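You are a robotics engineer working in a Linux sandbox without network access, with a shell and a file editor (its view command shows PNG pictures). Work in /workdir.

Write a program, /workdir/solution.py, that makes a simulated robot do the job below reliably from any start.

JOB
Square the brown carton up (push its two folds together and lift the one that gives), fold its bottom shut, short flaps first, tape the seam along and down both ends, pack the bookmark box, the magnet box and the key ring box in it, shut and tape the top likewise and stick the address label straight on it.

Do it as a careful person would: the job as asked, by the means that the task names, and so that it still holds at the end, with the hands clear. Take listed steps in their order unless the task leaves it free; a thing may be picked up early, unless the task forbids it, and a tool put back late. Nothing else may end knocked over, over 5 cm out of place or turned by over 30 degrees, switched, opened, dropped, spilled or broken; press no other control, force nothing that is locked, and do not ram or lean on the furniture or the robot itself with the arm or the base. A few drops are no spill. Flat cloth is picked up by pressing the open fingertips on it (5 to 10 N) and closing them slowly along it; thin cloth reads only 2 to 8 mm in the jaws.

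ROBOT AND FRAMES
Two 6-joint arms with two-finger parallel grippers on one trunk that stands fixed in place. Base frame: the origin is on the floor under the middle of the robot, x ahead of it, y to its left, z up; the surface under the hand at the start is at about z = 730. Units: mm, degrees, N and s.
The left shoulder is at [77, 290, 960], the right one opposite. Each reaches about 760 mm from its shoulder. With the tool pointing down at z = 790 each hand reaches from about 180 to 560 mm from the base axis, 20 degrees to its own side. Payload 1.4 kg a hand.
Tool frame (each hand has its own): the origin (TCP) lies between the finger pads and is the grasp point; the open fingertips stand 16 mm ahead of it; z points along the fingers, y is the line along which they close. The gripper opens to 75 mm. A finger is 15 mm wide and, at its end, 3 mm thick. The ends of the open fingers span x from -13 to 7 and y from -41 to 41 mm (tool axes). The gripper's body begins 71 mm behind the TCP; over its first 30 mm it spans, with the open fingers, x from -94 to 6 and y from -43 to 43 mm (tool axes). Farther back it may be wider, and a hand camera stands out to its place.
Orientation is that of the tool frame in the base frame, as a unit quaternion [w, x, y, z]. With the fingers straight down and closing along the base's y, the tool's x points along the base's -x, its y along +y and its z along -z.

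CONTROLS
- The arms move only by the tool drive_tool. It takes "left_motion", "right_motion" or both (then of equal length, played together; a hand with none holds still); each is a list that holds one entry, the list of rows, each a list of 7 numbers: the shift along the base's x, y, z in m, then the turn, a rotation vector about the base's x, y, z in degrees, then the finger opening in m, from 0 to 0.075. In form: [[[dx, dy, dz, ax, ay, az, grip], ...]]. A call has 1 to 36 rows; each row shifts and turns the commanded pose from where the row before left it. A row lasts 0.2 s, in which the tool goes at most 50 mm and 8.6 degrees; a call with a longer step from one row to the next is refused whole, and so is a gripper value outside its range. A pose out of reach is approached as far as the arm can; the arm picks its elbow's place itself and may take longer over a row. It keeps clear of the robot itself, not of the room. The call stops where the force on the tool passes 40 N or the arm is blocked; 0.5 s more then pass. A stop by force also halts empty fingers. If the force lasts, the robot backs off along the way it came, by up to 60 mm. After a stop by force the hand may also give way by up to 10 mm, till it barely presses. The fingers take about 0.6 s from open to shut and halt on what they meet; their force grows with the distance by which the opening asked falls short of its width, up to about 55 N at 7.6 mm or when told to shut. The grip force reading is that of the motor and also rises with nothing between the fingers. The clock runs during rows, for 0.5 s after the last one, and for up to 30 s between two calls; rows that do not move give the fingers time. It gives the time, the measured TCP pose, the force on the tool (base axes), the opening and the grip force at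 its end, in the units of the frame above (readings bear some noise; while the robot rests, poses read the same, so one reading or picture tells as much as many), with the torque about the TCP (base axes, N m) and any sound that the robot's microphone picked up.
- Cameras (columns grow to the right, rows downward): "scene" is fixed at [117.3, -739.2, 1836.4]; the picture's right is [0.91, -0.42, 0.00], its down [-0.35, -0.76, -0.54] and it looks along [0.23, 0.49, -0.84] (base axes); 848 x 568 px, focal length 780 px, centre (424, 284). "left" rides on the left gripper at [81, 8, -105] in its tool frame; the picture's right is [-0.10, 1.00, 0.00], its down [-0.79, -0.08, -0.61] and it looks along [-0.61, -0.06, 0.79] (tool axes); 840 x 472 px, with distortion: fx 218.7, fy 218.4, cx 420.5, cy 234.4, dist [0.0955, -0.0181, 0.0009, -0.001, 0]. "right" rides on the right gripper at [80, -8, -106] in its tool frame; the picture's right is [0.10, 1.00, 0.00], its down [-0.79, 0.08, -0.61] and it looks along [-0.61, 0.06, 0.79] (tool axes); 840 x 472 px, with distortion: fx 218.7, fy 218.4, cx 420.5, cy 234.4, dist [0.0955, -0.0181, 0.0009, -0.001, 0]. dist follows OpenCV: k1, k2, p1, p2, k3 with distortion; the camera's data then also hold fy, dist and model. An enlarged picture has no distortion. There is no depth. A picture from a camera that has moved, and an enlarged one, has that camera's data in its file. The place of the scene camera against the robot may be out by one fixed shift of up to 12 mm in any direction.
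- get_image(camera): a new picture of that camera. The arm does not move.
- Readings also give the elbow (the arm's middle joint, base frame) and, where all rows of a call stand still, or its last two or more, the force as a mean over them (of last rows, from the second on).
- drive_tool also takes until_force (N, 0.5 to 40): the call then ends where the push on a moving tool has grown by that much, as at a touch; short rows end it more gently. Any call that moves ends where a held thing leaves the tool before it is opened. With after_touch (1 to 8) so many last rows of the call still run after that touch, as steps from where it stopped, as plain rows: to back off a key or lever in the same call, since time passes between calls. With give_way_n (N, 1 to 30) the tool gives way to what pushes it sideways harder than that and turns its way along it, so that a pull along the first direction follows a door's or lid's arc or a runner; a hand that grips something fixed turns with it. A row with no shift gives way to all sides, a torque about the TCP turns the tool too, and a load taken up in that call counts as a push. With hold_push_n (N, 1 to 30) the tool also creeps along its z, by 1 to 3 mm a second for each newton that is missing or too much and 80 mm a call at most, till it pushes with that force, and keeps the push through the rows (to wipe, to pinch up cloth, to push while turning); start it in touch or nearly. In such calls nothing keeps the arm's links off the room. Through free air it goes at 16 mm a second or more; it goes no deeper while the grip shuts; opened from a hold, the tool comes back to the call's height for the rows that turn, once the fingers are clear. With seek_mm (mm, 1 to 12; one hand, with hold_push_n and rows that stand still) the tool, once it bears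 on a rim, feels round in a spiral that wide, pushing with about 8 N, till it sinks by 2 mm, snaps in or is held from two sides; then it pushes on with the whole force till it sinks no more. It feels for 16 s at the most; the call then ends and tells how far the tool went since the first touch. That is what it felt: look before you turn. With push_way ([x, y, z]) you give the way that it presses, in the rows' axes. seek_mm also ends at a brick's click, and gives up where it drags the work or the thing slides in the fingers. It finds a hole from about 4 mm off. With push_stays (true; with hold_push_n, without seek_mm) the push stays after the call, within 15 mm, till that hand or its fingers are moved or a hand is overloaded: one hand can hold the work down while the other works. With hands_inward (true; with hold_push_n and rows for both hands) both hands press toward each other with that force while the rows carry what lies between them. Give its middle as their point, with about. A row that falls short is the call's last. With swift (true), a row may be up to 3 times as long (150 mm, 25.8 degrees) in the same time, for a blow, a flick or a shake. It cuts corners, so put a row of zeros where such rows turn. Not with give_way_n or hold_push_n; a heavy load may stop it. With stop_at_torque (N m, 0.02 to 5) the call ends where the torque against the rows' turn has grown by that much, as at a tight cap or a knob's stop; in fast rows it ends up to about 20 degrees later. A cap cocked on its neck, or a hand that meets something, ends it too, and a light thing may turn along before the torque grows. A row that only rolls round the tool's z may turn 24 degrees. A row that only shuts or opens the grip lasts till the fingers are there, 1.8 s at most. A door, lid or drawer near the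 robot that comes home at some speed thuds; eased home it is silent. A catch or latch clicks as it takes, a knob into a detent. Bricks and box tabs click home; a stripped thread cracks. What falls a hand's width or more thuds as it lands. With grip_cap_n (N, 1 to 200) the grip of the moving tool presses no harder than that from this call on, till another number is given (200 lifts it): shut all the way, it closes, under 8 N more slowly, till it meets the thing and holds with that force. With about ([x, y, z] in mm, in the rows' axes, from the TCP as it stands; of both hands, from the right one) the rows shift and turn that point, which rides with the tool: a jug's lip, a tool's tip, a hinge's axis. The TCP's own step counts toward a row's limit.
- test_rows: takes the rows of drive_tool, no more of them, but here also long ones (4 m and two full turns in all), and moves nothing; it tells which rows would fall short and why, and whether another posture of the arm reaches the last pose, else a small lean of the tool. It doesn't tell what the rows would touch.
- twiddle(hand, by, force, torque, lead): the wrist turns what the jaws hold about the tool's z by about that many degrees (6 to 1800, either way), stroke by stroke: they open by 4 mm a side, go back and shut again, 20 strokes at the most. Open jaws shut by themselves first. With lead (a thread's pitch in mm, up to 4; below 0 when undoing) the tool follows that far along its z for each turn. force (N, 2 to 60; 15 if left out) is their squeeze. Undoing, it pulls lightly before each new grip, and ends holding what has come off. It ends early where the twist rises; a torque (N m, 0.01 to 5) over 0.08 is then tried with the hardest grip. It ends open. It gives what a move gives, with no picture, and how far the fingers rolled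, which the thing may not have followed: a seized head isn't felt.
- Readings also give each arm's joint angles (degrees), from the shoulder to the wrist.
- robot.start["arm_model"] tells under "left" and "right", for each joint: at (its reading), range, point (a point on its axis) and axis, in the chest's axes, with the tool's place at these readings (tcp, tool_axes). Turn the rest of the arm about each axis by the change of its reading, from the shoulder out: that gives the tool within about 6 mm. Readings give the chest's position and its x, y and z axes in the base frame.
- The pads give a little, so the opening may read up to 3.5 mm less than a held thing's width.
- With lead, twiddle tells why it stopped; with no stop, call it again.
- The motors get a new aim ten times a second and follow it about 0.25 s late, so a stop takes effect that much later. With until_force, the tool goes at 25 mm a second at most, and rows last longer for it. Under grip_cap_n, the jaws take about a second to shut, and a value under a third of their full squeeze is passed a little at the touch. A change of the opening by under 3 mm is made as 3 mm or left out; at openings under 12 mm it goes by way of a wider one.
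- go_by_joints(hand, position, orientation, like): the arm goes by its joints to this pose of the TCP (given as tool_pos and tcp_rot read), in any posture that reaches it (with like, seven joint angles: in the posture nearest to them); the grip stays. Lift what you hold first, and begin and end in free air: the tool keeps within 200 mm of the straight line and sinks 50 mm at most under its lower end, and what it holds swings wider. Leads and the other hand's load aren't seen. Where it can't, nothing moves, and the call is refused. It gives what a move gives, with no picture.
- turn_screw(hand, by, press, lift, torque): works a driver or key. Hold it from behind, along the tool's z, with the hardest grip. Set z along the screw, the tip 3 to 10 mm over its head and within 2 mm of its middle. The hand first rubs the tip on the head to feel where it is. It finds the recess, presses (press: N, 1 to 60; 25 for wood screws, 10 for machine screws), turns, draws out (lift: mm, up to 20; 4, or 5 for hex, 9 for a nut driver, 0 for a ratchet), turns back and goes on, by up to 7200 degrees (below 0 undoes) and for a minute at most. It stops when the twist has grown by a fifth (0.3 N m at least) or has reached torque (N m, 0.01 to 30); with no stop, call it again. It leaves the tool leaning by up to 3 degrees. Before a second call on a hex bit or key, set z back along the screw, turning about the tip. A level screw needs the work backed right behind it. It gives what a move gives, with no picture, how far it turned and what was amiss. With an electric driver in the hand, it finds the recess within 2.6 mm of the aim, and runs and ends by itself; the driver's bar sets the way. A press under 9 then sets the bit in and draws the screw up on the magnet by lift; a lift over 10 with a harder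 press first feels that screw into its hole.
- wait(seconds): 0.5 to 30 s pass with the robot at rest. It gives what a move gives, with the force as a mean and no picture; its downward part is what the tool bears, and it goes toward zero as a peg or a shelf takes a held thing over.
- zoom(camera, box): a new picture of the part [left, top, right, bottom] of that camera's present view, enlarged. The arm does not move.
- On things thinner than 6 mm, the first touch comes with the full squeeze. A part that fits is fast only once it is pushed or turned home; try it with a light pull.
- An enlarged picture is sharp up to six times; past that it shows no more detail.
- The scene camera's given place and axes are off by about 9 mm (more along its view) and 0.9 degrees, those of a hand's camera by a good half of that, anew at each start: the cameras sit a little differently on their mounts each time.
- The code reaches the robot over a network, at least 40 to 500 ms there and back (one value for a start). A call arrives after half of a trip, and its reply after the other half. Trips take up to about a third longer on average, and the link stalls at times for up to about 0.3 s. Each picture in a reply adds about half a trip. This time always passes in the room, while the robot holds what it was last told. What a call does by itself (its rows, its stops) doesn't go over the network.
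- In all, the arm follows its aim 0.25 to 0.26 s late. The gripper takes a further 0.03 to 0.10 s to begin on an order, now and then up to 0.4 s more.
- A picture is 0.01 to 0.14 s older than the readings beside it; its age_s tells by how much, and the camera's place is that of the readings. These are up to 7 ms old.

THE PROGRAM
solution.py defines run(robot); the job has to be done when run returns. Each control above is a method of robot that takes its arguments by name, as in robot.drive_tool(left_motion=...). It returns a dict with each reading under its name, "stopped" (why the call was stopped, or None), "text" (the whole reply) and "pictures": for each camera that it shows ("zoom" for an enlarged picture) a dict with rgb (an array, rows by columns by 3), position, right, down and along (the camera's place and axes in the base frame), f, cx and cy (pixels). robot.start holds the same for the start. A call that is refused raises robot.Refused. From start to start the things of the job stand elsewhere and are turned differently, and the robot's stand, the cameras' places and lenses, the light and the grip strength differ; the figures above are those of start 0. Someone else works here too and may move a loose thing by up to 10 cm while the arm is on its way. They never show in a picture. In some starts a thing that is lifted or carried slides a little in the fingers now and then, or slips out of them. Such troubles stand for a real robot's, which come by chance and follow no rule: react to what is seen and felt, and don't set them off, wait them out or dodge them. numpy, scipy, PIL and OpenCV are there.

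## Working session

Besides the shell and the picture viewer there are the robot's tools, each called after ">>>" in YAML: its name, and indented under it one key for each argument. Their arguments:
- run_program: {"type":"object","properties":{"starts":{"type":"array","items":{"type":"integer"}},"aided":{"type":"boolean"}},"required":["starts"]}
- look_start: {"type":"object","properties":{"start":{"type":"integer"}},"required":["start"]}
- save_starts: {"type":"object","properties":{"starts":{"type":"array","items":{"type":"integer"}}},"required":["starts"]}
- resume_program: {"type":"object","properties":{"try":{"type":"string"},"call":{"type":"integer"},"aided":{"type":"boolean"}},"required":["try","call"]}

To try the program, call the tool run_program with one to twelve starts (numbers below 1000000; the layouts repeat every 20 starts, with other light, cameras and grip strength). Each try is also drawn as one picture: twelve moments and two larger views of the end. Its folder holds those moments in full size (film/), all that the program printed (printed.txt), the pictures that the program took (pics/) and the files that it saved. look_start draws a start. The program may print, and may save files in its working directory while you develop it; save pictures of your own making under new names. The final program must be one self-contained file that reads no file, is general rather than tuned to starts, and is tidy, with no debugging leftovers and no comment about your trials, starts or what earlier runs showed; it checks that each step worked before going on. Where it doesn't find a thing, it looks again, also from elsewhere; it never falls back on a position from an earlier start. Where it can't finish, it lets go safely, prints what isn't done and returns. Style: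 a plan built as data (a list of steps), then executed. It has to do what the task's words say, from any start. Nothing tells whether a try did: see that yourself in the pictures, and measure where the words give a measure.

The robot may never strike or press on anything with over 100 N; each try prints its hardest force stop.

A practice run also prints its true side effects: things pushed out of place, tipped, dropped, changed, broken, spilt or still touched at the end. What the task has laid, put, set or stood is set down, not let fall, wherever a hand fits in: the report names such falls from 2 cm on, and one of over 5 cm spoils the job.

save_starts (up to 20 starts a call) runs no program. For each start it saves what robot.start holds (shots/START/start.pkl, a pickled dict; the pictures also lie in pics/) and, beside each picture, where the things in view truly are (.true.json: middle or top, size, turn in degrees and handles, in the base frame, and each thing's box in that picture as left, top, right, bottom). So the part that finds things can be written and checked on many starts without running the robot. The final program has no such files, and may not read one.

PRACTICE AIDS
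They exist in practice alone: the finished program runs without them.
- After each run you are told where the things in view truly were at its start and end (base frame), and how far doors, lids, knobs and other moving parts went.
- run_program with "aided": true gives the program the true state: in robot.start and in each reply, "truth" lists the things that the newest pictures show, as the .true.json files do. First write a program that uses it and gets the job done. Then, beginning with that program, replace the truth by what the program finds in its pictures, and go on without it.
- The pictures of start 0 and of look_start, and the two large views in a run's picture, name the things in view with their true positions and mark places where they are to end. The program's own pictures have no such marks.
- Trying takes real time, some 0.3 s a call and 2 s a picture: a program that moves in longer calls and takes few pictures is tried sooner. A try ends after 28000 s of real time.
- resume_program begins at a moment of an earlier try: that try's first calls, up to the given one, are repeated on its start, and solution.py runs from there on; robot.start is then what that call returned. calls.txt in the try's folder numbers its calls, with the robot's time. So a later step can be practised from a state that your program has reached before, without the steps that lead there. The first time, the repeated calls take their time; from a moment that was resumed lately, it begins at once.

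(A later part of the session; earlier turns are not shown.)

```bash
cd /workdir/dev; ./S 086; for r in 086_start6 086_start4; do ./T $r 3 | grep -E "prise|see" | head -28 | cut -c1-135; done
```

```text
086_start2: last step 18 FAILED cpu 138 rej 28
    Trying to square the carton up: left hand out of reach, approached as far as the arm can: row 7 (row 7: the arm can't take that pose from this posture.
    About to fold the top's long flaps: the carton has moved.
    Trying to fold the top's long flaps: no free way for the left hand.
    Trying to fold the top's long flaps: no free way for the left hand.
    Trying to fold the top's long flaps: no free way for the left hand.
086_start4: last step 3 FAILED cpu 126 rej 9
    Trying to square the carton up: right hand out of reach, approached as far as the arm can: row 1 (row 1: the arm would meet the other arm.
    Backing off: left hand out of reach, approached as far as the arm can: row 2 (row 2: the arm would meet the other arm.
    Trying to square the carton up: left hand out of reach, approached as far as the arm can: row 23 (row 23: the arm would meet the other arm.
    Backing off: left hand out of reach, approached as far as the arm can: row 3 (row 3: the arm would meet the other arm.
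    Trying to square the carton up: left hand out of reach, approached as far as the arm can: row 13 (row 13: the arm can't take that pose from this posture.
086_start6: last step 3 FAILED cpu 129 rej 3
    Trying to square the carton up: left hand out of reach, approached as far as the arm can: row 12 (row 12: the arm can't take that pose from this posture.
    Trying to square the carton up: left hand out of reach, approached as far as the arm can: row 10 (row 10: the arm can't take that pose from this posture.
    Trying to square the carton up: the carton's folds do not give.
086_start7: last step 7 FAILED cpu 73 rej 3
    Trying to fold the bottom's long flaps: the long flaps are not held down.
    Trying to fold the bottom's long flaps: the far flap is not between the fingers.
    Trying to fold the bottom's long flaps: the far flap is not between the fingers.
  see carton p37 m0.83/2640 [284,-270,738] y-5 err[0,1,2]~2 sh3 fl[0,0,0,0] 
  see carton p39 m0.83/2624 [390,-229,738] y-9 err[-1,1,2]~2 sh3 fl[0,0,0,0] 
  see carton p41 m0.80/2880 [388,-229,738] y-9 err[-3,1,2]~2 sh3 fl[0,0,0,0] 
#142 prise/m L[257,-142,747] F[0,1,0] g0 R[312,-428,747] F[0,1,0] g0 c[390,-230,736] w2 b:0,0,0,0
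#145 prise/f R[313,-427,729] F[2,-1,2] g0  >>  6: the force on the tool changed by as much as was asked
#146 prise/m R[314,-427,730] F[0,0,0] g0 
#147 prise/f L[257,-142,730] F[0,-2,4] g0  >>  7: the force on the tool changed by as much as was asked
#148 prise/m L[281,-145,732] F[-2,2,4] g0 c[396,-233,736] w2 b:0,0,0,0
#149 prise/m L[279,-144,728] F[-3,1,22] g0 d[-14,1,-19] 
#150 prise/m R[314,-426,730] F[-1,1,1] g0 c[397,-233,736] w2 b:0,0,0,0 t:0,0,0,0 >>  3: the force on the tool changed by as much as was
#151 prise/m R[318,-388,818] F[0,-1,0] g0 
#152 prise/m R[313,-415,757] F[-1,1,1] g0 
#153 prise/m R[311,-448,787] F[-1,-1,-2] g0 
#154 prise/m L[271,-143,796] F[0,-1,0] g0 c[403,-235,736] w2 b:-1,0,0,0
  see carton p43 m0.82/2896 [400,-234,738] y-10 err[-3,1,2]~2 sh3 fl[0,0,0,0] 
  see carton p44 m0.80/1664 [401,-230,739] y-11 err[-2,5,4]~3 sh4 fl[0,0,0,0] 
  see carton p46 m0.62/3168 [402,-232,739] y-11 err[-1,3,4]~3 sh4 fl[0,0,0,0] REJECTED
  see carton p47 m0.98/1488 [399,-233,739] y-12 err[-5,2,4]~3 sh4 fl[0,0,0,0] 
  see carton p49 m0.80/3216 [396,-231,738] y-6 err[-2,1,2]~3 sh3 fl[0,0,0,0] 
  see carton p51 m0.83/2848 [396,-229,737] y-5 err[-2,2,1]~2 sh3 fl[0,0,0,0] 
#189 prise/m L[259,-152,747] F[0,2,1] g0 R[335,-430,746] F[-1,1,0] g0 c[399,-231,736] w2 b:-1,0,0,0
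#192 prise/f R[335,-431,730] F[1,-1,3] g0  >>  6: the force on the tool changed by as much as was asked
#193 prise/m R[335,-430,730] F[0,0,0] g0 
#194 prise/f L[260,-150,730] F[-1,0,3] g0  >>  7: the force on the tool changed by as much as was asked
#195 prise/m L[282,-151,732] F[-2,3,5] g0 c[402,-232,736] w2 b:0,0,0,0
#196 prise/m L[280,-151,728] F[-2,-1,23] g0 d[-13,3,-21] 
#197 prise/m R[336,-430,730] F[0,1,0] g0 c[404,-232,736] w2 b:0,0,0,0 t:0,0,0,-1 >>  4: the force on the tool changed by as much as was
#198 prise/m R[338,-392,819] F[0,-1,-1] g0 
  see carton p36 m0.63/2880 [363,-288,738] y-12 err[1,-2,2]~2 sh3 fl[0,0,0,0] REJECTED
  see carton p37 m0.95/1392 [358,-284,738] y-12 err[-4,3,2]~2 sh3 fl[0,0,0,0] 
  see carton p39 m0.63/2928 [399,-173,738] y-11 err[-2,5,2]~2 sh3 fl[0,0,0,0] REJECTED
  see carton p40 m0.87/1680 [398,-173,741] y-11 err[-2,6,6]~3 sh6 fl[0,0,0,0] 
  see carton p41 m0.87/1680 [398,-175,741] y-12 err[-2,4,7]~3 sh6 fl[0,0,0,0] 
  see carton p43 m0.52/2448 [398,-175,741] y-12 err[-3,4,7]~3 sh6 fl[0,0,0,0] REJECTED
  see carton p44 m0.87/1072 [399,-174,741] y-11 err[-1,4,7]~3 sh6 fl[0,0,0,0] 
  see carton p46 m0.69/2496 [399,-180,738] y-10 err[-1,-2,2]~3 sh3 fl[0,0,0,0] 
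  see carton p48 m0.63/2560 [406,-178,738] y-12 err[5,0,2]~3 sh3 fl[0,0,0,0] REJECTED
  see carton p49 m0.88/1168 [398,-177,738] y-11 err[-2,1,2]~2 sh3 fl[0,0,0,0] 
  see carton p51 m0.62/2688 [405,-176,738] y-12 err[5,1,2]~2 sh3 fl[0,0,0,0] REJECTED
  see carton p52 m0.76/1568 [401,-169,738] y-11 err[1,8,2]~2 sh3 fl[0,0,0,0] 
  see carton p54 m0.79/2800 [399,-176,739] y-11 err[-1,1,4]~3 sh4 fl[0,0,0,0] 
#209 prise/m L[268,-83,746] F[0,0,1] g0 R[318,-372,745] F[0,-1,0] g0 
#211 prise/f R[317,-371,733] F[2,0,2] g0  >>  6: the force on the tool changed by as much as was asked
#212 prise/m R[317,-371,734] F[2,0,-1] g0 
#213 prise/f L[270,-85,732] F[0,0,3] g0  >>  6: the force on the tool changed by as much as was asked
#214 prise/m L[291,-87,734] F[-3,2,5] g0 c[404,-178,736] w2 b:0,0,0,0
#215 prise/m L[289,-88,731] F[-3,-1,22] g0 d[-8,0,-17] 
#216 prise/m R[318,-366,734] F[0,1,0] g0  >>  4: the force on the tool changed by as much as was asked
#217 prise/m R[321,-328,822] F[0,-1,-1] g0 
#218 prise/m R[316,-355,762] F[-1,0,0] g0 
#219 prise/m R[313,-387,791] F[-1,-1,-1] g0 
#220 prise/m L[281,-87,795] F[0,0,-1] g0 c[408,-176,736] w2 b:-1,0,0,0
  see carton p56 m0.74/2816 [407,-175,739] y-13 err[-2,2,3]~2 sh4 fl[0,0,0,0] 
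  see carton p58 m0.79/2592 [406,-176,739] y-13 err[-2,0,3]~2 sh4 fl[0,0,0,0] 
  see carton p60 m0.59/2688 [403,-173,738] y-11 err[1,0,2]~2 sh3 fl[0,0,0,0] REJECTED
  see carton p61 m0.67/1632 [404,-175,738] y-11 err[2,-2,2]~3 sh3 fl[0,0,0,0] REJECTED
```

```bash
cd /workdir/dev && grep -h -B2 "^#.*out of reach" ../runs/086_start*/log.txt | cut -c1-520 | sed -E 's/ c\[.* t:[-0-9,]+//; s/approached as far as the arm can//' | head -40
```

```text
#243 push_folds:2119/m R[469,-309,884] F[-4,2,8] g26 d[4,-13,-13]
#244 push_folds:2120/m L[513,104,947] F[0,0,-1] g0 R[474,-328,923] F[-3,1,0] g25
#245 view_from:1561/t L[467,-96,995] F[-1,0,0] g75 >> left hand out of reach, : row 7 (row 7: the arm can't take that pose from this posture; short by 9.0 mm and 2.0 degrees)
--
  see carton p39 m0.63/2928 [399,-173,738] y-11 err[-2,5,2]~2 sh3 fl[0,0,0,0] REJECTED
#149 view_from:1561/t R[336,-191,951] F[-1,0,-1] g75 
#150 view_from:1561/t R[336,-191,951] F[0,0,-1] g75  >> right hand out of reach, : row 1 (row 1: the arm would meet the other arm; short by 4.0 mm and 1.0 degrees)
PRINT Trying to square the carton up: right hand out of reach, : row 1 (row 1: the arm would meet the other arm.
#151 free_hands:2901 
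#152 back_off:2893/m L[372,-49,784] F[1,-1,0] g25  >> left hand out of reach, : row 2 (row 2: the arm would meet the other arm; short by 10.0 mm and 0.0 degrees)
--
#155 view_from:1561/t R[332,-189,950] F[0,0,1] g75 
  see carton p40 m0.87/1680 [398,-173,741] y-11 err[-2,6,6]~3 sh6 fl[0,0,0,0] 
#157 approach:1616/t L[285,3,803] F[1,-1,0] g0  >> left hand out of reach, : row 23 (row 23: the arm would meet the other arm; short by 36.0 mm and 6.0 degrees)
PRINT Trying to square the carton up: left hand out of reach, : row 23 (row 23: the arm would meet the other arm.
#158 free_hands:2901 
#159 back_off:2893/m L[285,4,817] F[0,0,0] g25  >> left hand out of reach, : row 3 (row 3: the arm would meet the other arm; short by 4.0 mm and 0.0 degrees)
--
#309 prise:2084/m L[286,-75,794] F[-1,0,-1] g0
  see carton p78 m0.78/2816 [409,-174,739] y-16 err[0,1,3]~2 sh4 fl[0,0,0,0] 
#312 approach:1616/t L[447,-65,805] F[-2,1,1] g0  >> left hand out of reach, : row 13 (row 13: the arm can't take that pose from this posture; short by 8.0 mm and 4.0 degrees)
--
#154 prise:2084/m L[271,-143,796] F[0,-1,0] g0
  see carton p43 m0.82/2896 [400,-234,738] y-10 err[-3,1,2]~2 sh3 fl[0,0,0,0] 
#157 approach:1616/t L[384,-112,805] F[1,0,0] g0  >> left hand out of reach, : row 12 (row 12: the arm can't take that pose from this posture; short by 7.0 mm and 4.0 degrees)
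--
#201 prise:2084/m L[273,-152,796] F[-1,-1,-1] g0
  see carton p53 m0.82/2912 [405,-232,738] y-8 err[-2,1,1]~2 sh3 fl[0,0,0,0] 
#204 approach:1616/t L[365,-118,805] F[1,-1,0] g0  >> left hand out of reach, : row 10 (row 10: the arm can't take that pose from this posture; short by 6.0 mm and 4.0 degrees)
```

```bash
cd /workdir/dev && sed -n 1,45p dry3.py; cat > p4.py <<'E'
from why import *
job=obj('086_start6','state03'); job.rig.robot=Mock(upgrade(job)); f=obj('086_start6','fit043'); job.things.update(f['things']); c=job.carton; rig=job.rig
t=hold_tilt(job,c); print(t); a=layer_hold(c,t[0]).up(65); q0,m=rig[LEFT].solve(a); print(q0,m,a.point, rig[LEFT].model.offsets)
for o in nearest_first(both_ways(45, 2), (15, 0, 30, 40, -12), (10, 45, 80))[:10]:
    b=drag_tip(c,LEFT,*o).up(50); q,m=rig[LEFT].solve(b); print(o,b.point.round(),q,round(m,1), None if q is None else (q-rig[LEFT].model.error(q)).round(1))
E
python3 p4.py
```

```text
"""dry3.py FIRST LAST LAYOUTS... : plans steps on a mock from the surveyed state"""
import sys; sys.path.insert(0,'/workdir/dev')
from off import *
import time,traceback,io
mod.DRY=True; mod.print=print=builtins.print
class Mock:
    class Refused(Exception): pass
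    def __init__(s,job): s.job=job; s.rows=0; s.calls=0; s.n=0; s.pics=0; s.truth={}
    def drive_tool(s,**k):
        rig=s.job.rig; r={**rig[LEFT].reading,**rig[RIGHT].reading,'stopped':None,'text':''}; s.calls+=1
        for h in HANDS:
            if h+'_motion' not in k: continue
            rows=k[h+'_motion'][0]; p,R=rig[h].sent; s.rows+=len(rows); assert 0<len(rows)<=36
            if k.get('until_force') in (4,5,6): rows=rows[:max(1,len(rows)//2)]; r['stopped']="as much as was asked; on the row's line"
            for w in rows:
                assert norm(w[:3])<.0501 and norm(w[3:6])<8.61 and 0<=w[6]<=.075,w
                p=p+np.array(w[:3])*1000; R=spin(w[3:6])@R; r[h+'_finger_gap']=w[6]*1000
            if r[h+'_finger_gap']==0:
                f=sys._getframe(); r[h+'_finger_gap']=rig[h].gap() if rig[h].cargo is not None else 3
                while f:
                    if f.f_code.co_name=='pick_box': r[h+'_finger_gap']=BOXES[f.f_locals['name']][0][1]-2
                    if f.f_code.co_name=='pick_gun': r[h+'_finger_gap']=22
                    f=f.f_back
            q,m=inverse(h,p,R); x,y,z,w=Rotation.from_matrix(R).as_quat()
            r.update({h+'_tool_pos':p,h+'_tcp_rot':[w,x,y,z],h+'_joint angles':np.insert(q,2,0)})
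        return r
    def wait(s,**k): return {**s.job.rig[LEFT].reading,**s.job.rig[RIGHT].reading,'stopped':None,'text':''}
class NoView:
    def __init__(s,rig,hand): rig.robot.pics+=1
mod.View=NoView; mod.locate=lambda t,*a,**k: Fit(t,1,1000); mod.refine=mod.locate; Job.accept=mod._accept; Job.sight_load=mod._sight; Rig.settle=lambda *a:None
_choose=mod.choose; CH=[]
def choose(options,score,what,enough=25,least=2):
    t=time.process_time(); o,m=best(options,score,enough)
    if not what.startswith('look') or m<least: CH.append(f'{"".join(w[0] for w in what.split())}:{m:.0f}'+(f'@{o.centre[0]:.0f},{o.centre[1]:.0f},{o.yaw:.0f}' if isinstance(o,Thing) else f'={o}' if isinstance(o,(int,float)) else '')+(f'({time.process_time()-t:.0f}s)' if time.process_time()-t>4 else ''))
    if m<least: raise Trouble('no room to '+what)
    return o
mod.choose=choose
def surveyed(n):
    f=sorted(g for g in glob.glob('/workdir/runs/*/state01_*.pkl') if int(g.split('start')[1].split('/')[0])%20==n and int(g.split('/')[3][:3])>=72)
    if f: return undump(open(f[-1],'rb').read())
    job=obj('072_start6','state01'); T=true_things(n); th=job.things
    if os.path.exists(f'/tmp/off/things{n}.pkl'):
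        L=undump(open(f'/tmp/off/things{n}.pkl','rb').read())
        for t in L:
            name={Feeder:FEEDER,Carton:CARTON,Gun:GUN,Table:'table',Leaflet:'leaflet'}.get(type(t)) or next(k for k in BOXES if BOXES[k][0]==tuple(t.size))
(21, np.float64(13.758086879704365))
[ 73.7  57.1  62.1  51.5 107.6 -28.2] 36.45048617853965 [ 270.3 -144.2  795. ] [ 0.2  0.   0.3 -0.   1.  -1.1]
(0, 15, 10) [ 421. -121.  787.] None -13.1 None
(0, 15, 45) [ 421. -121.  787.] None -11.6 None
(0, 0, 10) [ 421. -121.  787.] None -30.5 None
(45, 15, 10) [ 377. -113.  787.] [52.4 63.3 48.6 57.7 99.2 41.5] 30.3 [52.1 62.2 48.4 57.6 98.2 42.6]
(0, 0, 45) [ 421. -121.  787.] None -33.7 None
(45, 15, 45) [ 377. -113.  787.] [52.2 61.6 52.3 52.1 91.1  7.2] 34.3 [52.  60.4 52.1 52.  90.   8.3]
(45, 0, 10) [ 377. -113.  787.] None -18.7 None
(45, 0, 45) [ 377. -113.  787.] None -22.3 None
(0, 15, 80) [ 421. -121.  787.] None -12.5 None
(0, 30, 10) [ 421. -121.  787.] [ 52.7  58.5  60.5  38.9 109.   38.9] 42.5 [ 52.4  57.4  60.3  38.7 108.1  40. ]
```

```bash
cd /workdir/dev && cat > p5.py <<'E'
from why import *
job=obj('086_start4','state03'); rig=job.rig
M={m['number']:m for m in metas('086_start4')}
print({k:type(v).__name__ for k,v in M[40].items()})
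for n in (38,39,40,41): print(n,M[n]['hand'],M[n]['call'],M[n].get('joints',M[n].get('q')))
k='joints' if 'joints' in M[40] else 'q'
B={}
for h,n in ((LEFT,38),(RIGHT,40)):
    q=M[n][k]; q=q+rig[h].model.error(q); L=rig[h].model.links(q); B[h]=balls(h,L,75 if h==RIGHT else 0); print(h,L.points.round(),L.tcp.round(),L.rotation.round(2).tolist())
D=cdist(B[LEFT][:,:3],B[RIGHT][:,:3])-B[LEFT][:,3:]-B[RIGHT][:,3]; i,j=np.unravel_index(D.argmin(),D.shape); print(D.min(),part(i,len(D)),part(j,len(D)),B[LEFT][i],B[RIGHT][j])
E
python3 p5.py; grep -n "^#14[3-9]\|^#15[0-7]" ../runs/086_start4/log.txt | cut -c1-130
```

```text
{'hand': 'str', 'focal': 'ndarray', 'middle': 'ndarray', 'distortion': 'ndarray', 'stance': 'dict', 'centre': 'ndarray', 'rotation': 'ndarray', 'number': 'int', 'truth': 'dict', 'call': 'int'}
38 left 147 None
39 right 148 None
40 right 156 None
41 right 164 None
130:#143 drag:2018/m L[376,-70,740] F[-1,-4,10] g0 d[-3,28,-9] R[362,-299,745] F[-2,-6,13] g0 d[1,16,-4] c[395,-200,736] w2 b:0,0,
131:#144 drag:2022/m L[376,-53,740] F[0,-7,9] g0 d[-3,30,-8] R[369,-285,745] F[-2,-5,15] g0 d[1,17,-3] c[399,-186,736] w2 b:0,0,0,
132:#145 drag:2022/m L[374,-41,740] F[-2,-2,7] g0 d[-2,24,-7] R[373,-279,745] F[-3,-3,14] g0 d[-1,12,-3] c[400,-178,736] w2 b:0,0,
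133:#146 drag:2026/m L[374,-48,785] F[1,-1,0] g0 R[373,-283,786] F[0,0,-1] g0 
135:#149 view_from:1561/t R[336,-191,951] F[-1,0,-1] g75 
136:#150 view_from:1561/t R[336,-191,951] F[0,0,-1] g75  >> right hand out of reach, approached as far as the arm can: row 1 (row 
138:#151 free_hands:2901 
139:#152 back_off:2893/m L[372,-49,784] F[1,-1,0] g25  >> left hand out of reach, approached as far as the arm can: row 2 (row 2: 
141:#153 back_off:2893/m R[318,-196,1047] F[0,0,0] g75 
142:#154 park:1528/t L[202,502,1027] F[1,0,0] g75 
143:#155 view_from:1561/t R[332,-189,950] F[0,0,1] g75 
145:#157 approach:1616/t L[285,3,803] F[1,-1,0] g0  >> left hand out of reach, approached as far as the arm can: row 23 (row 23: tTraceback (most recent call last):
  File "/workdir/dev/p5.py", line 9, in <module>
    q=M[n][k]; q=q+rig[h].model.error(q); L=rig[h].model.links(q); B[h]=balls(h,L,75 if h==RIGHT else 0); print(h,L.points.round(),L.tcp.round(),L.rotation.round(2).tolist())
      ~~~~^^^
KeyError: 'q'
```

```bash
cd /workdir/dev && grep -n "stance" ../fin/c_sight.py | head -4; sed -i "s/^k=.*//; s/q=M\[n\]\[k\];/q=M[n]['stance'][h][0];/; s/^for n in (38.*/print(M[40]['stance'])/" p5.py; python3 p5.py 2>&1 | tail -22
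```

```text
24:        self.stance = {h: (rig[h].loaded_joints(), rig[h].gap()) for h in HANDS}
29:        self.centre, self.rotation = rig[self.hand].model.camera(self.stance[self.hand][0])
30:        bulk = np.vstack([balls(h, rig[h].model.links(q + rig[h].model.error(q)), gap) for h, (q, gap) in self.stance.items()])
32:        distance = np.linalg.norm(local, axis=1)
{'hand': 'str', 'focal': 'ndarray', 'middle': 'ndarray', 'distortion': 'ndarray', 'stance': 'dict', 'centre': 'ndarray', 'rotation': 'ndarray', 'number': 'int', 'truth': 'dict', 'call': 'int'}
{'left': (array([-55.4, -14.8, 102.2,  69.7,  89.9,  -7.5]), 74.7), 'right': (array([ 21.9,  -3.1, 111.4,  53. ,  91. ,   0. ]), 75.0)}
left [[  70.  303.  959.]
 [  83.  288.  959.]
 [ 208.  141. 1139.]
 [ 361.  -36. 1045.]
 [ 371.  -48.  973.]
 [ 371.  -48.  973.]] [373. -48. 801.] [[-0.95, 0.19, 0.26], [0.18, 0.98, -0.05], [-0.27, 0.0, -0.96]]
right [[  54. -301.  961.]
 [  73. -294.  962.]
 [  56. -297. 1225.]
 [ 290. -204. 1207.]
 [ 314. -195. 1137.]
 [ 314. -195. 1137.]] [ 329. -190.  966.] [[-0.88, -0.36, 0.33], [-0.34, 0.93, 0.12], [-0.35, -0.0, -0.94]]
31.87600520893555 wrist finger [406.6 -89.6 984.6  38. ] [ 355.4 -129.7 1029.7    9.3]
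```

```bash
cd /workdir/dev && sed -n 130,210p ../fin/i_fold.py; W=150 ./T 086_start7 7 1 34
```

```text
def pinch_long(job, side):
    rig = job.rig
    job.approach(CARTON, {LEFT: long_pinch(job.carton, side, job.carton.flap(side), 50.0).back(70)}, SIDES)
    aim = long_pinch(job.carton, side, job.carton.flap(side), 50.0)
    rig.move({LEFT: aim.back(55)})
    rig.settle(LEFT)
    rig.move({LEFT: aim}, speed=15)
    rig.grip([LEFT], 0.0)
    if rig[LEFT].gap() < 1.5:
        raise Trouble(f"the {side} flap is not between the fingers")


def bend_long(job, carton, side, *angles):
    least = job.carton.flap(side)
    job.rig.move(*({LEFT: long_pinch(carton, side, max(angle, least))} for angle in angles), turn=5)
    job.carton = job.carton.folded(**{side: angles[-1]})


def leave_long(job, opening):
    job.rig.grip([LEFT], opening)
    job.rig.move({LEFT: job.rig[LEFT].aim.back(55)}, loose=True)


def fold_far(job, place):
    """Draws the carton to its place by the far flap, and folds that over the short flaps. The right hand holds it."""
    rig, peak = job.rig, far_peak(place)
    job.park(RIGHT)
    pinch_long(job, "far")
    rig.move(*({LEFT: long_pinch(stage, "far", job.carton.flap("far"))} for stage in between(job.carton, place, 5)), speed=12, turn=4)
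    job.carton = job.carton.placed(place.centre, place.yaw)
    rig.travel({RIGHT: shorts_hold(job.carton, 125)})
    if not job.glance(CARTON, HANDS, ["shear", *SIDES]):
        raise Trouble("the carton has not come along")
    carton = job.carton
    rig.move({RIGHT: shorts_hold(carton, 40)})
    rig.settle(RIGHT)
    rig.move({RIGHT: shorts_hold(carton)}, speed=10)
    bend_long(job, place, "far", 10, 20, 30, 42)
    rig.move({RIGHT: shorts_hold(carton, 115)}, {LEFT: long_pinch(place, "far", 54)},
             {LEFT: long_pinch(place, "far", peak), RIGHT: far_press(carton, peak, 5).up(70)}, {RIGHT: far_press(carton, peak, 5).up(10)})
    rig.move({RIGHT: far_press(carton, peak, -2)}, speed=5)
    leave_long(job, 26.0)
    rig.move({RIGHT: far_press(carton, 78, 0)}, {RIGHT: far_press(carton, 90, 2).pushing(-8 * UP)}, speed=8)
    job.carton = carton.folded(far=90, left=90, right=90)
    if rig[RIGHT].here().point[2] > carton.at(0, 0, 62)[2]:
        raise Trouble("the far flap does not go down")


def fold_near(job):
    """Folds the near flap down. The left hand takes over both long flaps."""
    rig = job.rig
    pinch_long(job, "near")
    bend_long(job, job.carton, "near", 10, 20, 30, 42, 54, 68, 54, 38)
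    leave_long(job, 34.0)
    job.carton = job.carton.folded(near=25)
    job.approach(CARTON, {LEFT: near_press(job.carton, 36, 20).up(45)}, ["near"])
    carton = job.carton
    rig.settle(LEFT)
    rig.move({LEFT: near_press(carton, 36, 15)})
    rig.move(*({LEFT: near_press(carton, angle, 2, force)} for angle, force in ((36, 0), (48, 1), (60, 2.5), (75, 4), (90, 6))),
             speed=8, loose=True)
    rig.move({LEFT: near_press(carton, 90, 5, 12), RIGHT: rig[RIGHT].aim.up(3)}, speed=4, loose=True)
    rig.move({RIGHT: rig[RIGHT].aim.up(70)})
    job.carton = carton.folded(near=90)


def fold_longs(job):
    """Folds both long flaps down where the carton can be taped, and keeps the left hand on them."""
    fold_far(job, taping_place(job))
    fold_near(job)
    job.rig.travel({RIGHT: shorts_hold(job.carton, 125).moved(job.carton.rotation @ (-20, -120, 0))})
    if not job.glance(CARTON, HANDS, ["shear", "far", "near"]) or min(job.carton.flap("far"), job.carton.flap("near")) < 78:
        raise Trouble("the long flaps are not held down")
    job.holding = True
== 7 fold the bottom's long flaps
  see carton p56 m0.68/1104 [383,-75,861] y2 err[4,5,0]~4 sh89 fl[1,65,2,68] 
#242 pinch_long/m L[458,52,976] F[2,0,0] g50 
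#243 pinch_long/m L[461,0,964] F[-1,0,0] g50 
#244 pinch_long/g L[461,0,964] F[-1,0,0] g2 c[384,-81,861] w88 b:68,70,0,1
#245 fold_far/m L[416,6,965] F[2,0,1] g2 c[419,-106,862] w88 b:68,70,0,2
#246 fold_far/t R[377,-136,1026] F[-1,-1,-1] g75 c[420,-105,862] w88 b:68,70,0,2
  see carton p58 m0.72/2352 [417,-109,861] y45 err[-3,-4,-1]~1 sh87 fl[-5,64,4,72] 
#249 fold_far/m R[391,-135,941] F[-1,-1,-1] g74 
#251 fold_far/m R[396,-137,905] F[0,-1,3] g74 c[419,-104,861] w88 b:94,96,0,2
#252 bend_long/m L[392,-18,952] F[-1,1,2] g3 c[419,-106,862] w88 b:94,96,0,41
#253 fold_far/m L[385,-28,935] F[-1,0,1] g2 R[470,-123,950] F[2,1,0] g0 c[419,-108,862] w88 b:87,89,0,65
#254 fold_far/m R[473,-121,940] F[1,-1,5] g0 c[420,-107,861] w88 b:87,89,0,66
#255 leave_long/g L[385,-27,934] F[0,0,0] g26 c[420,-107,861] w88 b:87,89,0,65
#256 leave_long/m L[339,2,935] F[1,-1,0] g26 
#257 fold_far/m R[469,-126,913] F[0,0,13] g0 d[-9,-10,-12] c[419,-108,861] w88 b:90,90,0,90
  see carton p59 m0.78/1216 [422,-115,861] y47 err[3,-8,0]~2 sh87 fl[88,76,3,88] 
#261 pinch_long/m L[273,-85,985] F[-1,2,-2] g50 
#263 pinch_long/m L[309,-118,959] F[-1,1,0] g50 
#264 pinch_long/g L[311,-118,960] F[0,1,1] g2 c[418,-108,861] w88 b:90,90,2,90
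#265 bend_long/m L[328,-101,951] F[-1,2,0] g2 c[418,-110,862] w88 b:90,90,38,90
#266 leave_long/g L[328,-102,950] F[0,-1,-1] g34 c[417,-110,861] w88 b:90,90,34,90
#267 leave_long/m L[309,-58,974] F[1,-1,-1] g34 
  see carton p60 m0.68/1296 [421,-117,861] y46 err[4,-7,0]~1 sh87 fl[88,76,34,88] 
#271 fold_near/m L[340,-88,968] F[1,-2,1] g34 
#272 fold_near/m L[366,-79,923] F[-7,2,16] g34 d[-9,23,-23] c[421,-110,861] w88 b:90,90,80,90
#273 fold_near/m L[366,-77,918] F[-5,-1,15] g34 d[-18,33,-29] R[480,-129,916] F[1,2,-4] g0 c[422,-112,861] w88 b:90,90,83,90
#274 fold_near/m R[470,-132,982] F[0,0,-1] g0 c[431,-110,861] w88 b:89,89,65,53
#275 fold_longs/t R[459,-250,1025] F[-1,0,0] g75 c[430,-110,861] w88 b:89,89,66,53
#276 fold_longs/t R[458,-250,1028] F[-1,-1,-1] g75 
  see carton p62 m0.63/3328 [429,-113,861] y43 err[-1,-2,0]~1 sh87 fl[88,76,93,88] REJECTED
PRINT Trying to fold the bottom's long flaps: the long flaps are not held down.
#279 free_hands:2901 
#280 back_off/m L[349,-61,1013] F[-1,-1,0] g61 c[440,-100,861] w88 b:89,89,42,53
```

```bash
cd /workdir/dev && for k in 13 14 15; do ./T 086_start2 $k | grep -E "lower|load|see" | tail -7 | cut -c1-140; done;  for k in 16 17 18; do W=140 ./T 086_start2 $k; done; cat ../fin/j_tape.py
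```

```text
  load bookmark p112 shift[-5.3, 0.2, 1.0] turn[-6.4, 0.4, 0.6] err[-1, 1, -1] -0.4
#567 lower_into_carton/m R[373,-173,941] F[-2,0,-2] g41 
#569 lower_into_carton/m R[361,-176,781] F[0,-1,0] g41 
#572 lower_into_carton/m R[389,-163,749] F[0,-1,2] g41 c[400,-189,788] w89 b:90,90,90,90 t:1,0,0,1 >> the right forearm leant on something, 
#573 lower_into_carton/g R[390,-163,750] F[0,-1,2] g51 c[400,-189,788] w89 b:90,90,90,90 t:1,0,-1,1 >> the right forearm leant on something,
#574 lower_into_carton/m R[372,-170,930] F[0,1,-1] g51 c[396,-190,782] w89 b:90,90,90,90 t:1,0,-1,1 >> the right forearm leant on something,
  see bookmark p113 m1.00/420 [378,-202,748] y115 err[0,-4,-1] -0.2 
  load magnet p118 shift[0.1, 0.9, 0.3] turn[-0.5, -0.7, -0.1] err[2, -3, -1] -0.6
#608 lower_into_carton/m R[423,-214,954] F[1,1,0] g54 
#611 lower_into_carton/m R[443,-212,799] F[-1,-1,0] g54 
#614 lower_into_carton/m R[443,-211,760] F[0,0,-1] g54 
#615 lower_into_carton/g R[447,-210,761] F[1,0,2] g64 
#616 lower_into_carton/m R[425,-214,946] F[0,0,-1] g64 
  see magnet p119 m0.98/624 [452,-223,752] y-74 err[3,-3,-1] 0.0 
  load key p124 shift[-0.7, 0.7, 1.3] turn[0.0, -0.7, -1.2] err[1, -3, -2] -0.8
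#650 lower_into_carton/m R[408,-163,950] F[0,0,0] g51 
#653 lower_into_carton/m R[428,-156,794] F[0,0,1] g51 
#656 lower_into_carton/m R[432,-155,779] F[0,0,2] g51  >>  6: the force on the tool changed by as much as was asked
#657 lower_into_carton/g R[433,-156,780] F[-1,0,0] g61 
#658 lower_into_carton/m R[413,-162,945] F[0,0,-1] g61 
  see key p125 m1.00/480 [425,-127,766] y105 err[2,-2,0] -0.6 
== 16 bring the carton before the robot
  see carton p127 m0.96/2208 [398,-191,783] y15 err[2,-2,1]~1 sh93 fl[-2,0,0,-2] 
#667 carry/m L[367,-84,875] F[-2,1,0] g75 R[423,-300,873] F[-1,1,-1] g75 
#668 carry/g L[366,-83,874] F[-1,1,-1] g3 R[422,-300,872] F[0,0,0] g3 c[396,-188,782] w89 b:90,90,90,90
#669 carry/m L[373,33,878] F[2,-1,-1] g2 R[372,-191,879] F[-1,-1,-2] g3 c[373,-76,786] w89 b:90,90,90,90
#670 carry/m L[373,33,875] F[-2,-1,11] g3 d[3,0,-2] R[371,-193,873] F[-2,0,-1] g3 c[372,-78,784] w89 b:90,90,90,90
#671 carry/g L[375,32,872] F[0,0,0] g70 R[372,-193,872] F[0,0,0] g70 c[372,-78,782] w89 b:90,90,90,90
#672 carry/m L[360,32,932] F[1,0,0] g75 R[357,-190,934] F[1,1,1] g75 
  see carton p129 m0.78/2624 [378,-83,783] y1 err[6,-7,1]~3 sh94 fl[1,-2,-2,1] 
== 16 done call 674 cpu 2
== 17 fold the top's short flaps
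  see carton p131 m0.89/2288 [374,-80,783] y-0 err[2,-2,1]~1 sh91 fl[-3,1,0,-1] 
#681 fold_shorts/m L[377,53,887] F[-2,0,-1] g40 R[378,-209,890] F[0,0,1] g40 
#682 fold_shorts/m L[379,14,874] F[0,6,2] g40 R[378,-169,879] F[1,-6,1] g40 c[372,-78,782] w89 b:90,90,90,90
  see carton p133 m0.80/2384 [374,-79,783] y-1 err[2,-1,1]~2 sh92 fl[-4,26,0,34] 
#685 fold_shorts/m L[385,-30,797] F[0,-2,7] g40 d[-6,17,-12] R[379,-139,793] F[0,2,4] g40 c[372,-78,782] w89 b:90,90,90,90
#686 fold_shorts/m L[379,-25,925] F[-1,0,0] g40 R[375,-135,930] F[0,1,-1] g40 c[372,-78,782] w89 b:90,90,90,90
  see carton p135 m0.77/3584 [374,-80,783] y-1 err[2,-2,1]~1 sh92 fl[-5,65,-1,67] 
== 17 done call 688 cpu 3
== 18 fold the top's long flaps
  see carton p136 m0.94/1168 [374,-79,783] y-0 err[2,-2,1]~1 sh92 fl[-2,63,0,67] 
#692 pinch_long/m L[459,48,903] F[2,-1,0] g50 
#695 pinch_long/m L[458,-4,885] F[-1,-1,1] g50 
#696 pinch_long/g L[458,-3,884] F[0,-1,1] g3 c[372,-78,782] w89 b:90,90,90,90
#697 fold_far/m L[432,14,884] F[2,0,3] g3 c[360,-102,782] w89 b:90,90,90,90
#698 fold_far/t R[392,-133,949] F[1,0,0] g75 c[430,-94,782] w89 b:90,90,90,90
  see carton p138 m0.92/2624 [429,-97,783] y46 err[0,-3,0]~1 sh91 fl[-5,64,1,67] 
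#701 fold_far/m R[404,-120,865] F[-1,-1,0] g75 
#704 fold_far/m R[401,-119,826] F[0,3,3] g74 c[430,-94,782] w89 b:90,90,90,90
#705 bend_long/m L[406,-11,871] F[2,-1,2] g3 c[428,-96,782] w89 b:90,90,90,90
#706 fold_far/m L[399,-21,858] F[0,0,2] g3 R[479,-108,881] F[-1,0,2] g0 c[428,-98,782] w89 b:90,90,90,90
#707 fold_far/m R[481,-108,866] F[2,0,2] g0 
#708 leave_long/g L[400,-21,858] F[-1,0,0] g26 c[428,-98,782] w89 b:90,90,90,90
#709 leave_long/m L[350,5,863] F[0,0,-2] g26 
#710 fold_far/m R[480,-108,835] F[3,2,6] g0 d[-14,-16,-13] c[428,-98,782] w89 b:90,90,90,90
  see carton p139 m0.80/1360 [433,-97,783] y49 err[6,0,1]~3 sh91 fl[89,87,0,89] 
#714 pinch_long/m L[286,-76,906] F[1,1,1] g50 c[428,-98,782] w89 b:90,90,90,90
#717 pinch_long/m L[323,-110,881] F[-1,2,0] g50 
#718 pinch_long/g L[322,-113,882] F[0,0,0] g3 c[426,-99,782] w89 b:90,90,90,90
#719 bend_long/m L[341,-90,873] F[-2,2,0] g3 c[422,-100,783] w89 b:90,90,90,90
#720 leave_long/g L[343,-90,873] F[0,0,0] g34 c[422,-100,782] w89 b:90,90,90,90
#721 leave_long/m L[322,-45,895] F[1,-2,-1] g34 
  see carton p140 m0.78/1312 [424,-106,783] y46 err[2,-6,1]~1 sh91 fl[89,87,30,89] 
PRINT About to fold the top's long flaps: the carton has moved.
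PRINT Trying to fold the top's long flaps: no free way for the left hand.
#731 free_hands:2901 
  see carton p141 m0.87/1616 [414,-122,783] y41 err[1,-4,1]~1 sh92 fl[81,82,30,93] 
PRINT Trying to fold the top's long flaps: no free way for the left hand.
#736 free_hands:2901 
  see carton p142 m0.93/1840 [413,-122,783] y41 err[0,-4,1]~1 sh92 fl[85,83,30,97] 
PRINT Trying to fold the top's long flaps: no free way for the left hand.
== 18 FAILED call 741 cpu 4


# ---------------------------------------------------------------- taping

GUN_UPRIGHT = rz(-90) @ np.array([[0, 1, 0], [0, 0, -1], [-1, 0, 0]])
Stop = namedtuple("Stop", "along height pitch against force", defaults=(None, 0.0))
Stop.__doc__ = "A place of the gun's roller along the seam and over the top, the gun's pitch, and what it bears on."
RIGHT_END, TOP, LEFT_END = (0, 1, 0), (0, 0, -1), (0, -1, 0)
BESIDE = Stop(-200, 30, 5)
SET_ON = [Stop(-165, -30, 5), Stop(-150, -42, 2), Stop(-135, -42, 2)]
UP_THE_END = [Stop(-128, -42, 2, RIGHT_END), *(Stop(-125, height, 2, RIGHT_END, 4.5) for height in (-42, -24, -6)),
              Stop(-124, 7, 2, RIGHT_END, 1), Stop(-120, 16, 4, RIGHT_END), Stop(-108, 15, 8, RIGHT_END)]
FIRST_HALF = [Stop(along, 11.5, 10, TOP, 7) for along in (-104, -80, -55, -30, -5, 15)]
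SECOND_HALF = [Stop(along, 11.5, pitch, TOP, 7) for along, pitch in ((40, 20), (62, 30), (84, 40), (104, 48))]
DOWN_THE_END = [Stop(135, 14, 50, TOP), Stop(140, -20, 50), Stop(132, -22, 50),
                *(Stop(125, height, 50, LEFT_END, 4.5) for height in (-22, -8, -25, -42)), Stop(140, -42, 50, LEFT_END)]
TEAR_OFF = [Stop(along, -42, pitch) for along, pitch in
            ((160, 45), (175, 35), (190, 25), (200, 20), (210, 15), (220, 10), (230, 10), (240, 10))] + [Stop(240, 40, 10)]


def roller_aim(held, carton, stop):
    """The aim that brings the gun, as it lies in the hand, to a stop."""
    rotation = carton.rotation @ GUN_UPRIGHT @ rz(stop.pitch)
    gun = Gun(carton.at(0, stop.along, 52.7 + stop.height) - rotation @ GUN_ROLLER, rotation)
    return replace(held.aim_for(gun), at=held.at(*GUN_ROLLER), push=stop.force * carton.rotation @ (stop.against or NO_PUSH))


def anchor(carton, up=0, out=0):
    """The left fingertips on the far flap, where they keep the carton from sliding."""
    return tip_at(carton.at(50 + 60 * out, -15 + 45 * out, 55.7 + up), carton.rotation @ leaning(-135, 48, -30))


def taping_ease(job, carton, floor):
    held = job.things[GUN].seen_from(working_grasp(job.things[GUN]))
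    stops = (BESIDE, SET_ON[1], FIRST_HALF[0], SECOND_HALF[-1], DOWN_THE_END[0], DOWN_THE_END[-1], *TEAR_OFF[-2:])
    moments = [{RIGHT: roller_aim(held, carton, stop), "cargo": {RIGHT: held}} for stop in stops]
    moments += [{LEFT: aim} for aim in (near_press(carton, 90, 5), anchor(carton, 37, 1), anchor(carton), anchor(carton, 70))]
    return min(job.rig.ease(moments, [CARTON, GUN], floor), carton_ease(job, long_moments(carton), between(job.carton, carton, 2), floor))


def taping_place(job):
    spots = nearest_first(both_ways(15, 3), both_ways(20, 3), both_ways(5, 2))
    return choose((job.carton.placed(vec(410 + x, -100 + y, 0), 46 + yaw) for x, y, yaw in spots),
                  partial(taping_ease, job), "tape the carton", enough=16)


def roll(job, stops):
    """Takes the gun through the stops, at each making up for what it is off, except against the carton."""
    arm = job.rig[RIGHT]
    for stop in stops:
        job.rig.move({RIGHT: roller_aim(arm.cargo, job.carton, stop)}, speed=8, turn=4)
        arm.correct(0.7, job.carton.rotation @ (stop.against or NO_PUSH))


def lay_tape(job):
    """Runs one strip up the right end, along the seam and down the left end, and tears it off."""
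    rig, carton = job.rig, job.carton
    roll(job, SET_ON + UP_THE_END + FIRST_HALF)
    job.holding = False
    clear = rig[LEFT].aim.up(30)
    rig.move({LEFT: rig[LEFT].aim.up(0)}, speed=4, loose=True)
    rig.move({LEFT: clear}, {LEFT: clear.moved(carton.rotation @ (70, 20, 15))}, {LEFT: anchor(carton, 37, 1)}, loose=True)
    roll(job, SECOND_HALF)
    rig.move({LEFT: anchor(carton, 27)}, {LEFT: anchor(carton, 3)})
    rig.move({LEFT: anchor(carton).pushing(-13 * UP)}, speed=5)
    roll(job, DOWN_THE_END)
    rig.move({LEFT: anchor(carton, 70)})
    job.park(LEFT)
    roll(job, TEAR_OFF)


def tape(job):
    rig = job.rig
    if rig[RIGHT].cargo is None:
        pick_gun(job, working_grasp)
        rig.move({RIGHT: rig[RIGHT].aim.up(90)}, speed=15)
    rig.travel({RIGHT: roller_aim(rig[RIGHT].cargo, job.carton, BESIDE)}, speed=30)
    rig.settle(RIGHT)
    job.sight_load(RIGHT, HANDS)
    lay_tape(job)


def lay_gun_down(job):
    if RIGHT in job.loads:
        put_back(job, RIGHT)
    job.find(GUN, RIGHT)
```

```bash
cd /workdir/dev && cat > p6.py <<'E'
from why import *
job=obj('085_start2','load066'); job.rig.robot=Mock(upgrade(job)); rig=job.rig; held=rig[RIGHT].cargo; c=job.carton
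def gap2(la,ra):
    B={}
    for h,a in ((LEFT,la),(RIGHT,ra)):
        q,m=rig[h].solve(a)
        if q is None: return (-99,'far',0)
        B[h]=balls(h,rig[h].model.links(q),0 if h==LEFT else 22,held if h==RIGHT else None)
        if h==LEFT: mm=m
    D=cdist(B[LEFT][:,:3],B[RIGHT][:,:3])-B[LEFT][:,3:]-B[RIGHT][:,3]; i,j=np.unravel_index(D.argmin(),D.shape); return (round(D.min()),part(i,len(D))+str(i-len(D))+'/'+part(j,D.shape[1]),round(mm))
S=[SECOND_HALF[-1],*DOWN_THE_END[:4],DOWN_THE_END[-1]]
def anc(x,y,hd,t,r): return tip_at(c.at(x,y,55.7),c.rotation@leaning(hd,t,r))
print([gap2(anchor(c),roller_aim(held,c,s)) for s in S])
R=[]
for x,y,hd,t,r in itertools.product((50,62),(-15,-40,-65),(-135,-150,-165,-120),(35,48,60),(-30,-60,0)):
    g=[gap2(anc(x,y,hd,t,r),roller_aim(held,c,s)) for s in S[:3]]; m=min(g); R.append((min(m[0],3*m[2]),(x,y,hd,t,r),m))
for r in sorted(R,reverse=True)[:14]: print(r)
E
python3 p6.py; grep -h "leant" ../runs/08[56]*/log.txt | sed -E 's/F\[.*>>//' | cut -c1-150
```

```text
[(19, 'elbow-13/cargo', 44), (10, 'elbow-13/cargo', 44), (21, 'elbow-13/cargo', 44), (22, 'elbow-13/cargo', 44), (23, 'elbow-13/cargo', 44), (31, 'upper-1/cargo', 44)]
(42, (62, -15, -150, 60, -60), (48, 'elbow-13/cargo', 14))
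(42, (50, -15, -150, 60, -60), (42, 'elbow-13/cargo', 21))
(37, (62, -15, -150, 60, -30), (37, 'elbow-13/cargo', 27))
(36, (62, -65, -135, 60, -60), (36, 'elbow-13/cargo', 31))
(35, (62, -15, -120, 60, 0), (35, 'elbow-13/cargo', 53))
(33, (62, -40, -135, 60, -60), (33, 'elbow-13/cargo', 38))
(33, (50, -15, -120, 60, 0), (33, 'body-27/cargo', 54))
(32, (62, -15, -120, 60, -30), (32, 'elbow-13/cargo', 51))
(31, (62, -15, -135, 60, -60), (31, 'elbow-13/cargo', 38))
(30, (62, -40, -150, 60, 0), (30, 'elbow-13/cargo', 27))
(30, (50, -15, -120, 60, -30), (30, 'elbow-13/cargo', 52))
(30, (50, -15, -150, 60, -30), (30, 'elbow-13/cargo', 31))
(30, (50, -65, -135, 60, -60), (30, 'elbow-13/cargo', 34))
(29, (62, -40, -135, 48, -60), (29, 'elbow-13/cargo', 22))
#324 lay_tape:2473/m L[473,-68,921]  the left forearm leant on something, up to 7 N
#325 lay_tape:2474/m L[473,-67,910]  the left forearm leant on something, up to 5 N
#326 roll:2460/m R[275,62,1063]  the left forearm leant on something, up to 12 N
#327 roll:2460/m R[260,101,1035]  the left forearm leant on something, up to 10 N
#500 pack:2702/m R[387,-177,749]  the right forearm leant on something, up to 14 N
#501 pack:2705/g R[387,-177,748]  the right forearm leant on something, up to 14 N
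#502 pack:2706/m R[381,-181,930]  the right forearm leant on something, up to 14 N
#389 lay_tape:2482/m L[474,-77,923]  the left forearm leant on something, up to 7 N
#390 lay_tape:2483/m L[476,-74,910]  the left forearm leant on something, up to 6 N
#391 roll:2469/m R[268,81,1064]  the left forearm leant on something, up to 5 N
#392 roll:2469/m R[268,84,1031]  the left forearm leant on something, up to 6 N
#572 lower_into_carton:2713/m R[389,-163,749]  the right forearm leant on something, up to 15 N
#573 lower_into_carton:2721/g R[390,-163,750]  the right forearm leant on something, up to 15 N
#574 lower_into_carton:2722/m R[372,-170,930]  the right forearm leant on something, up to 15 N
```

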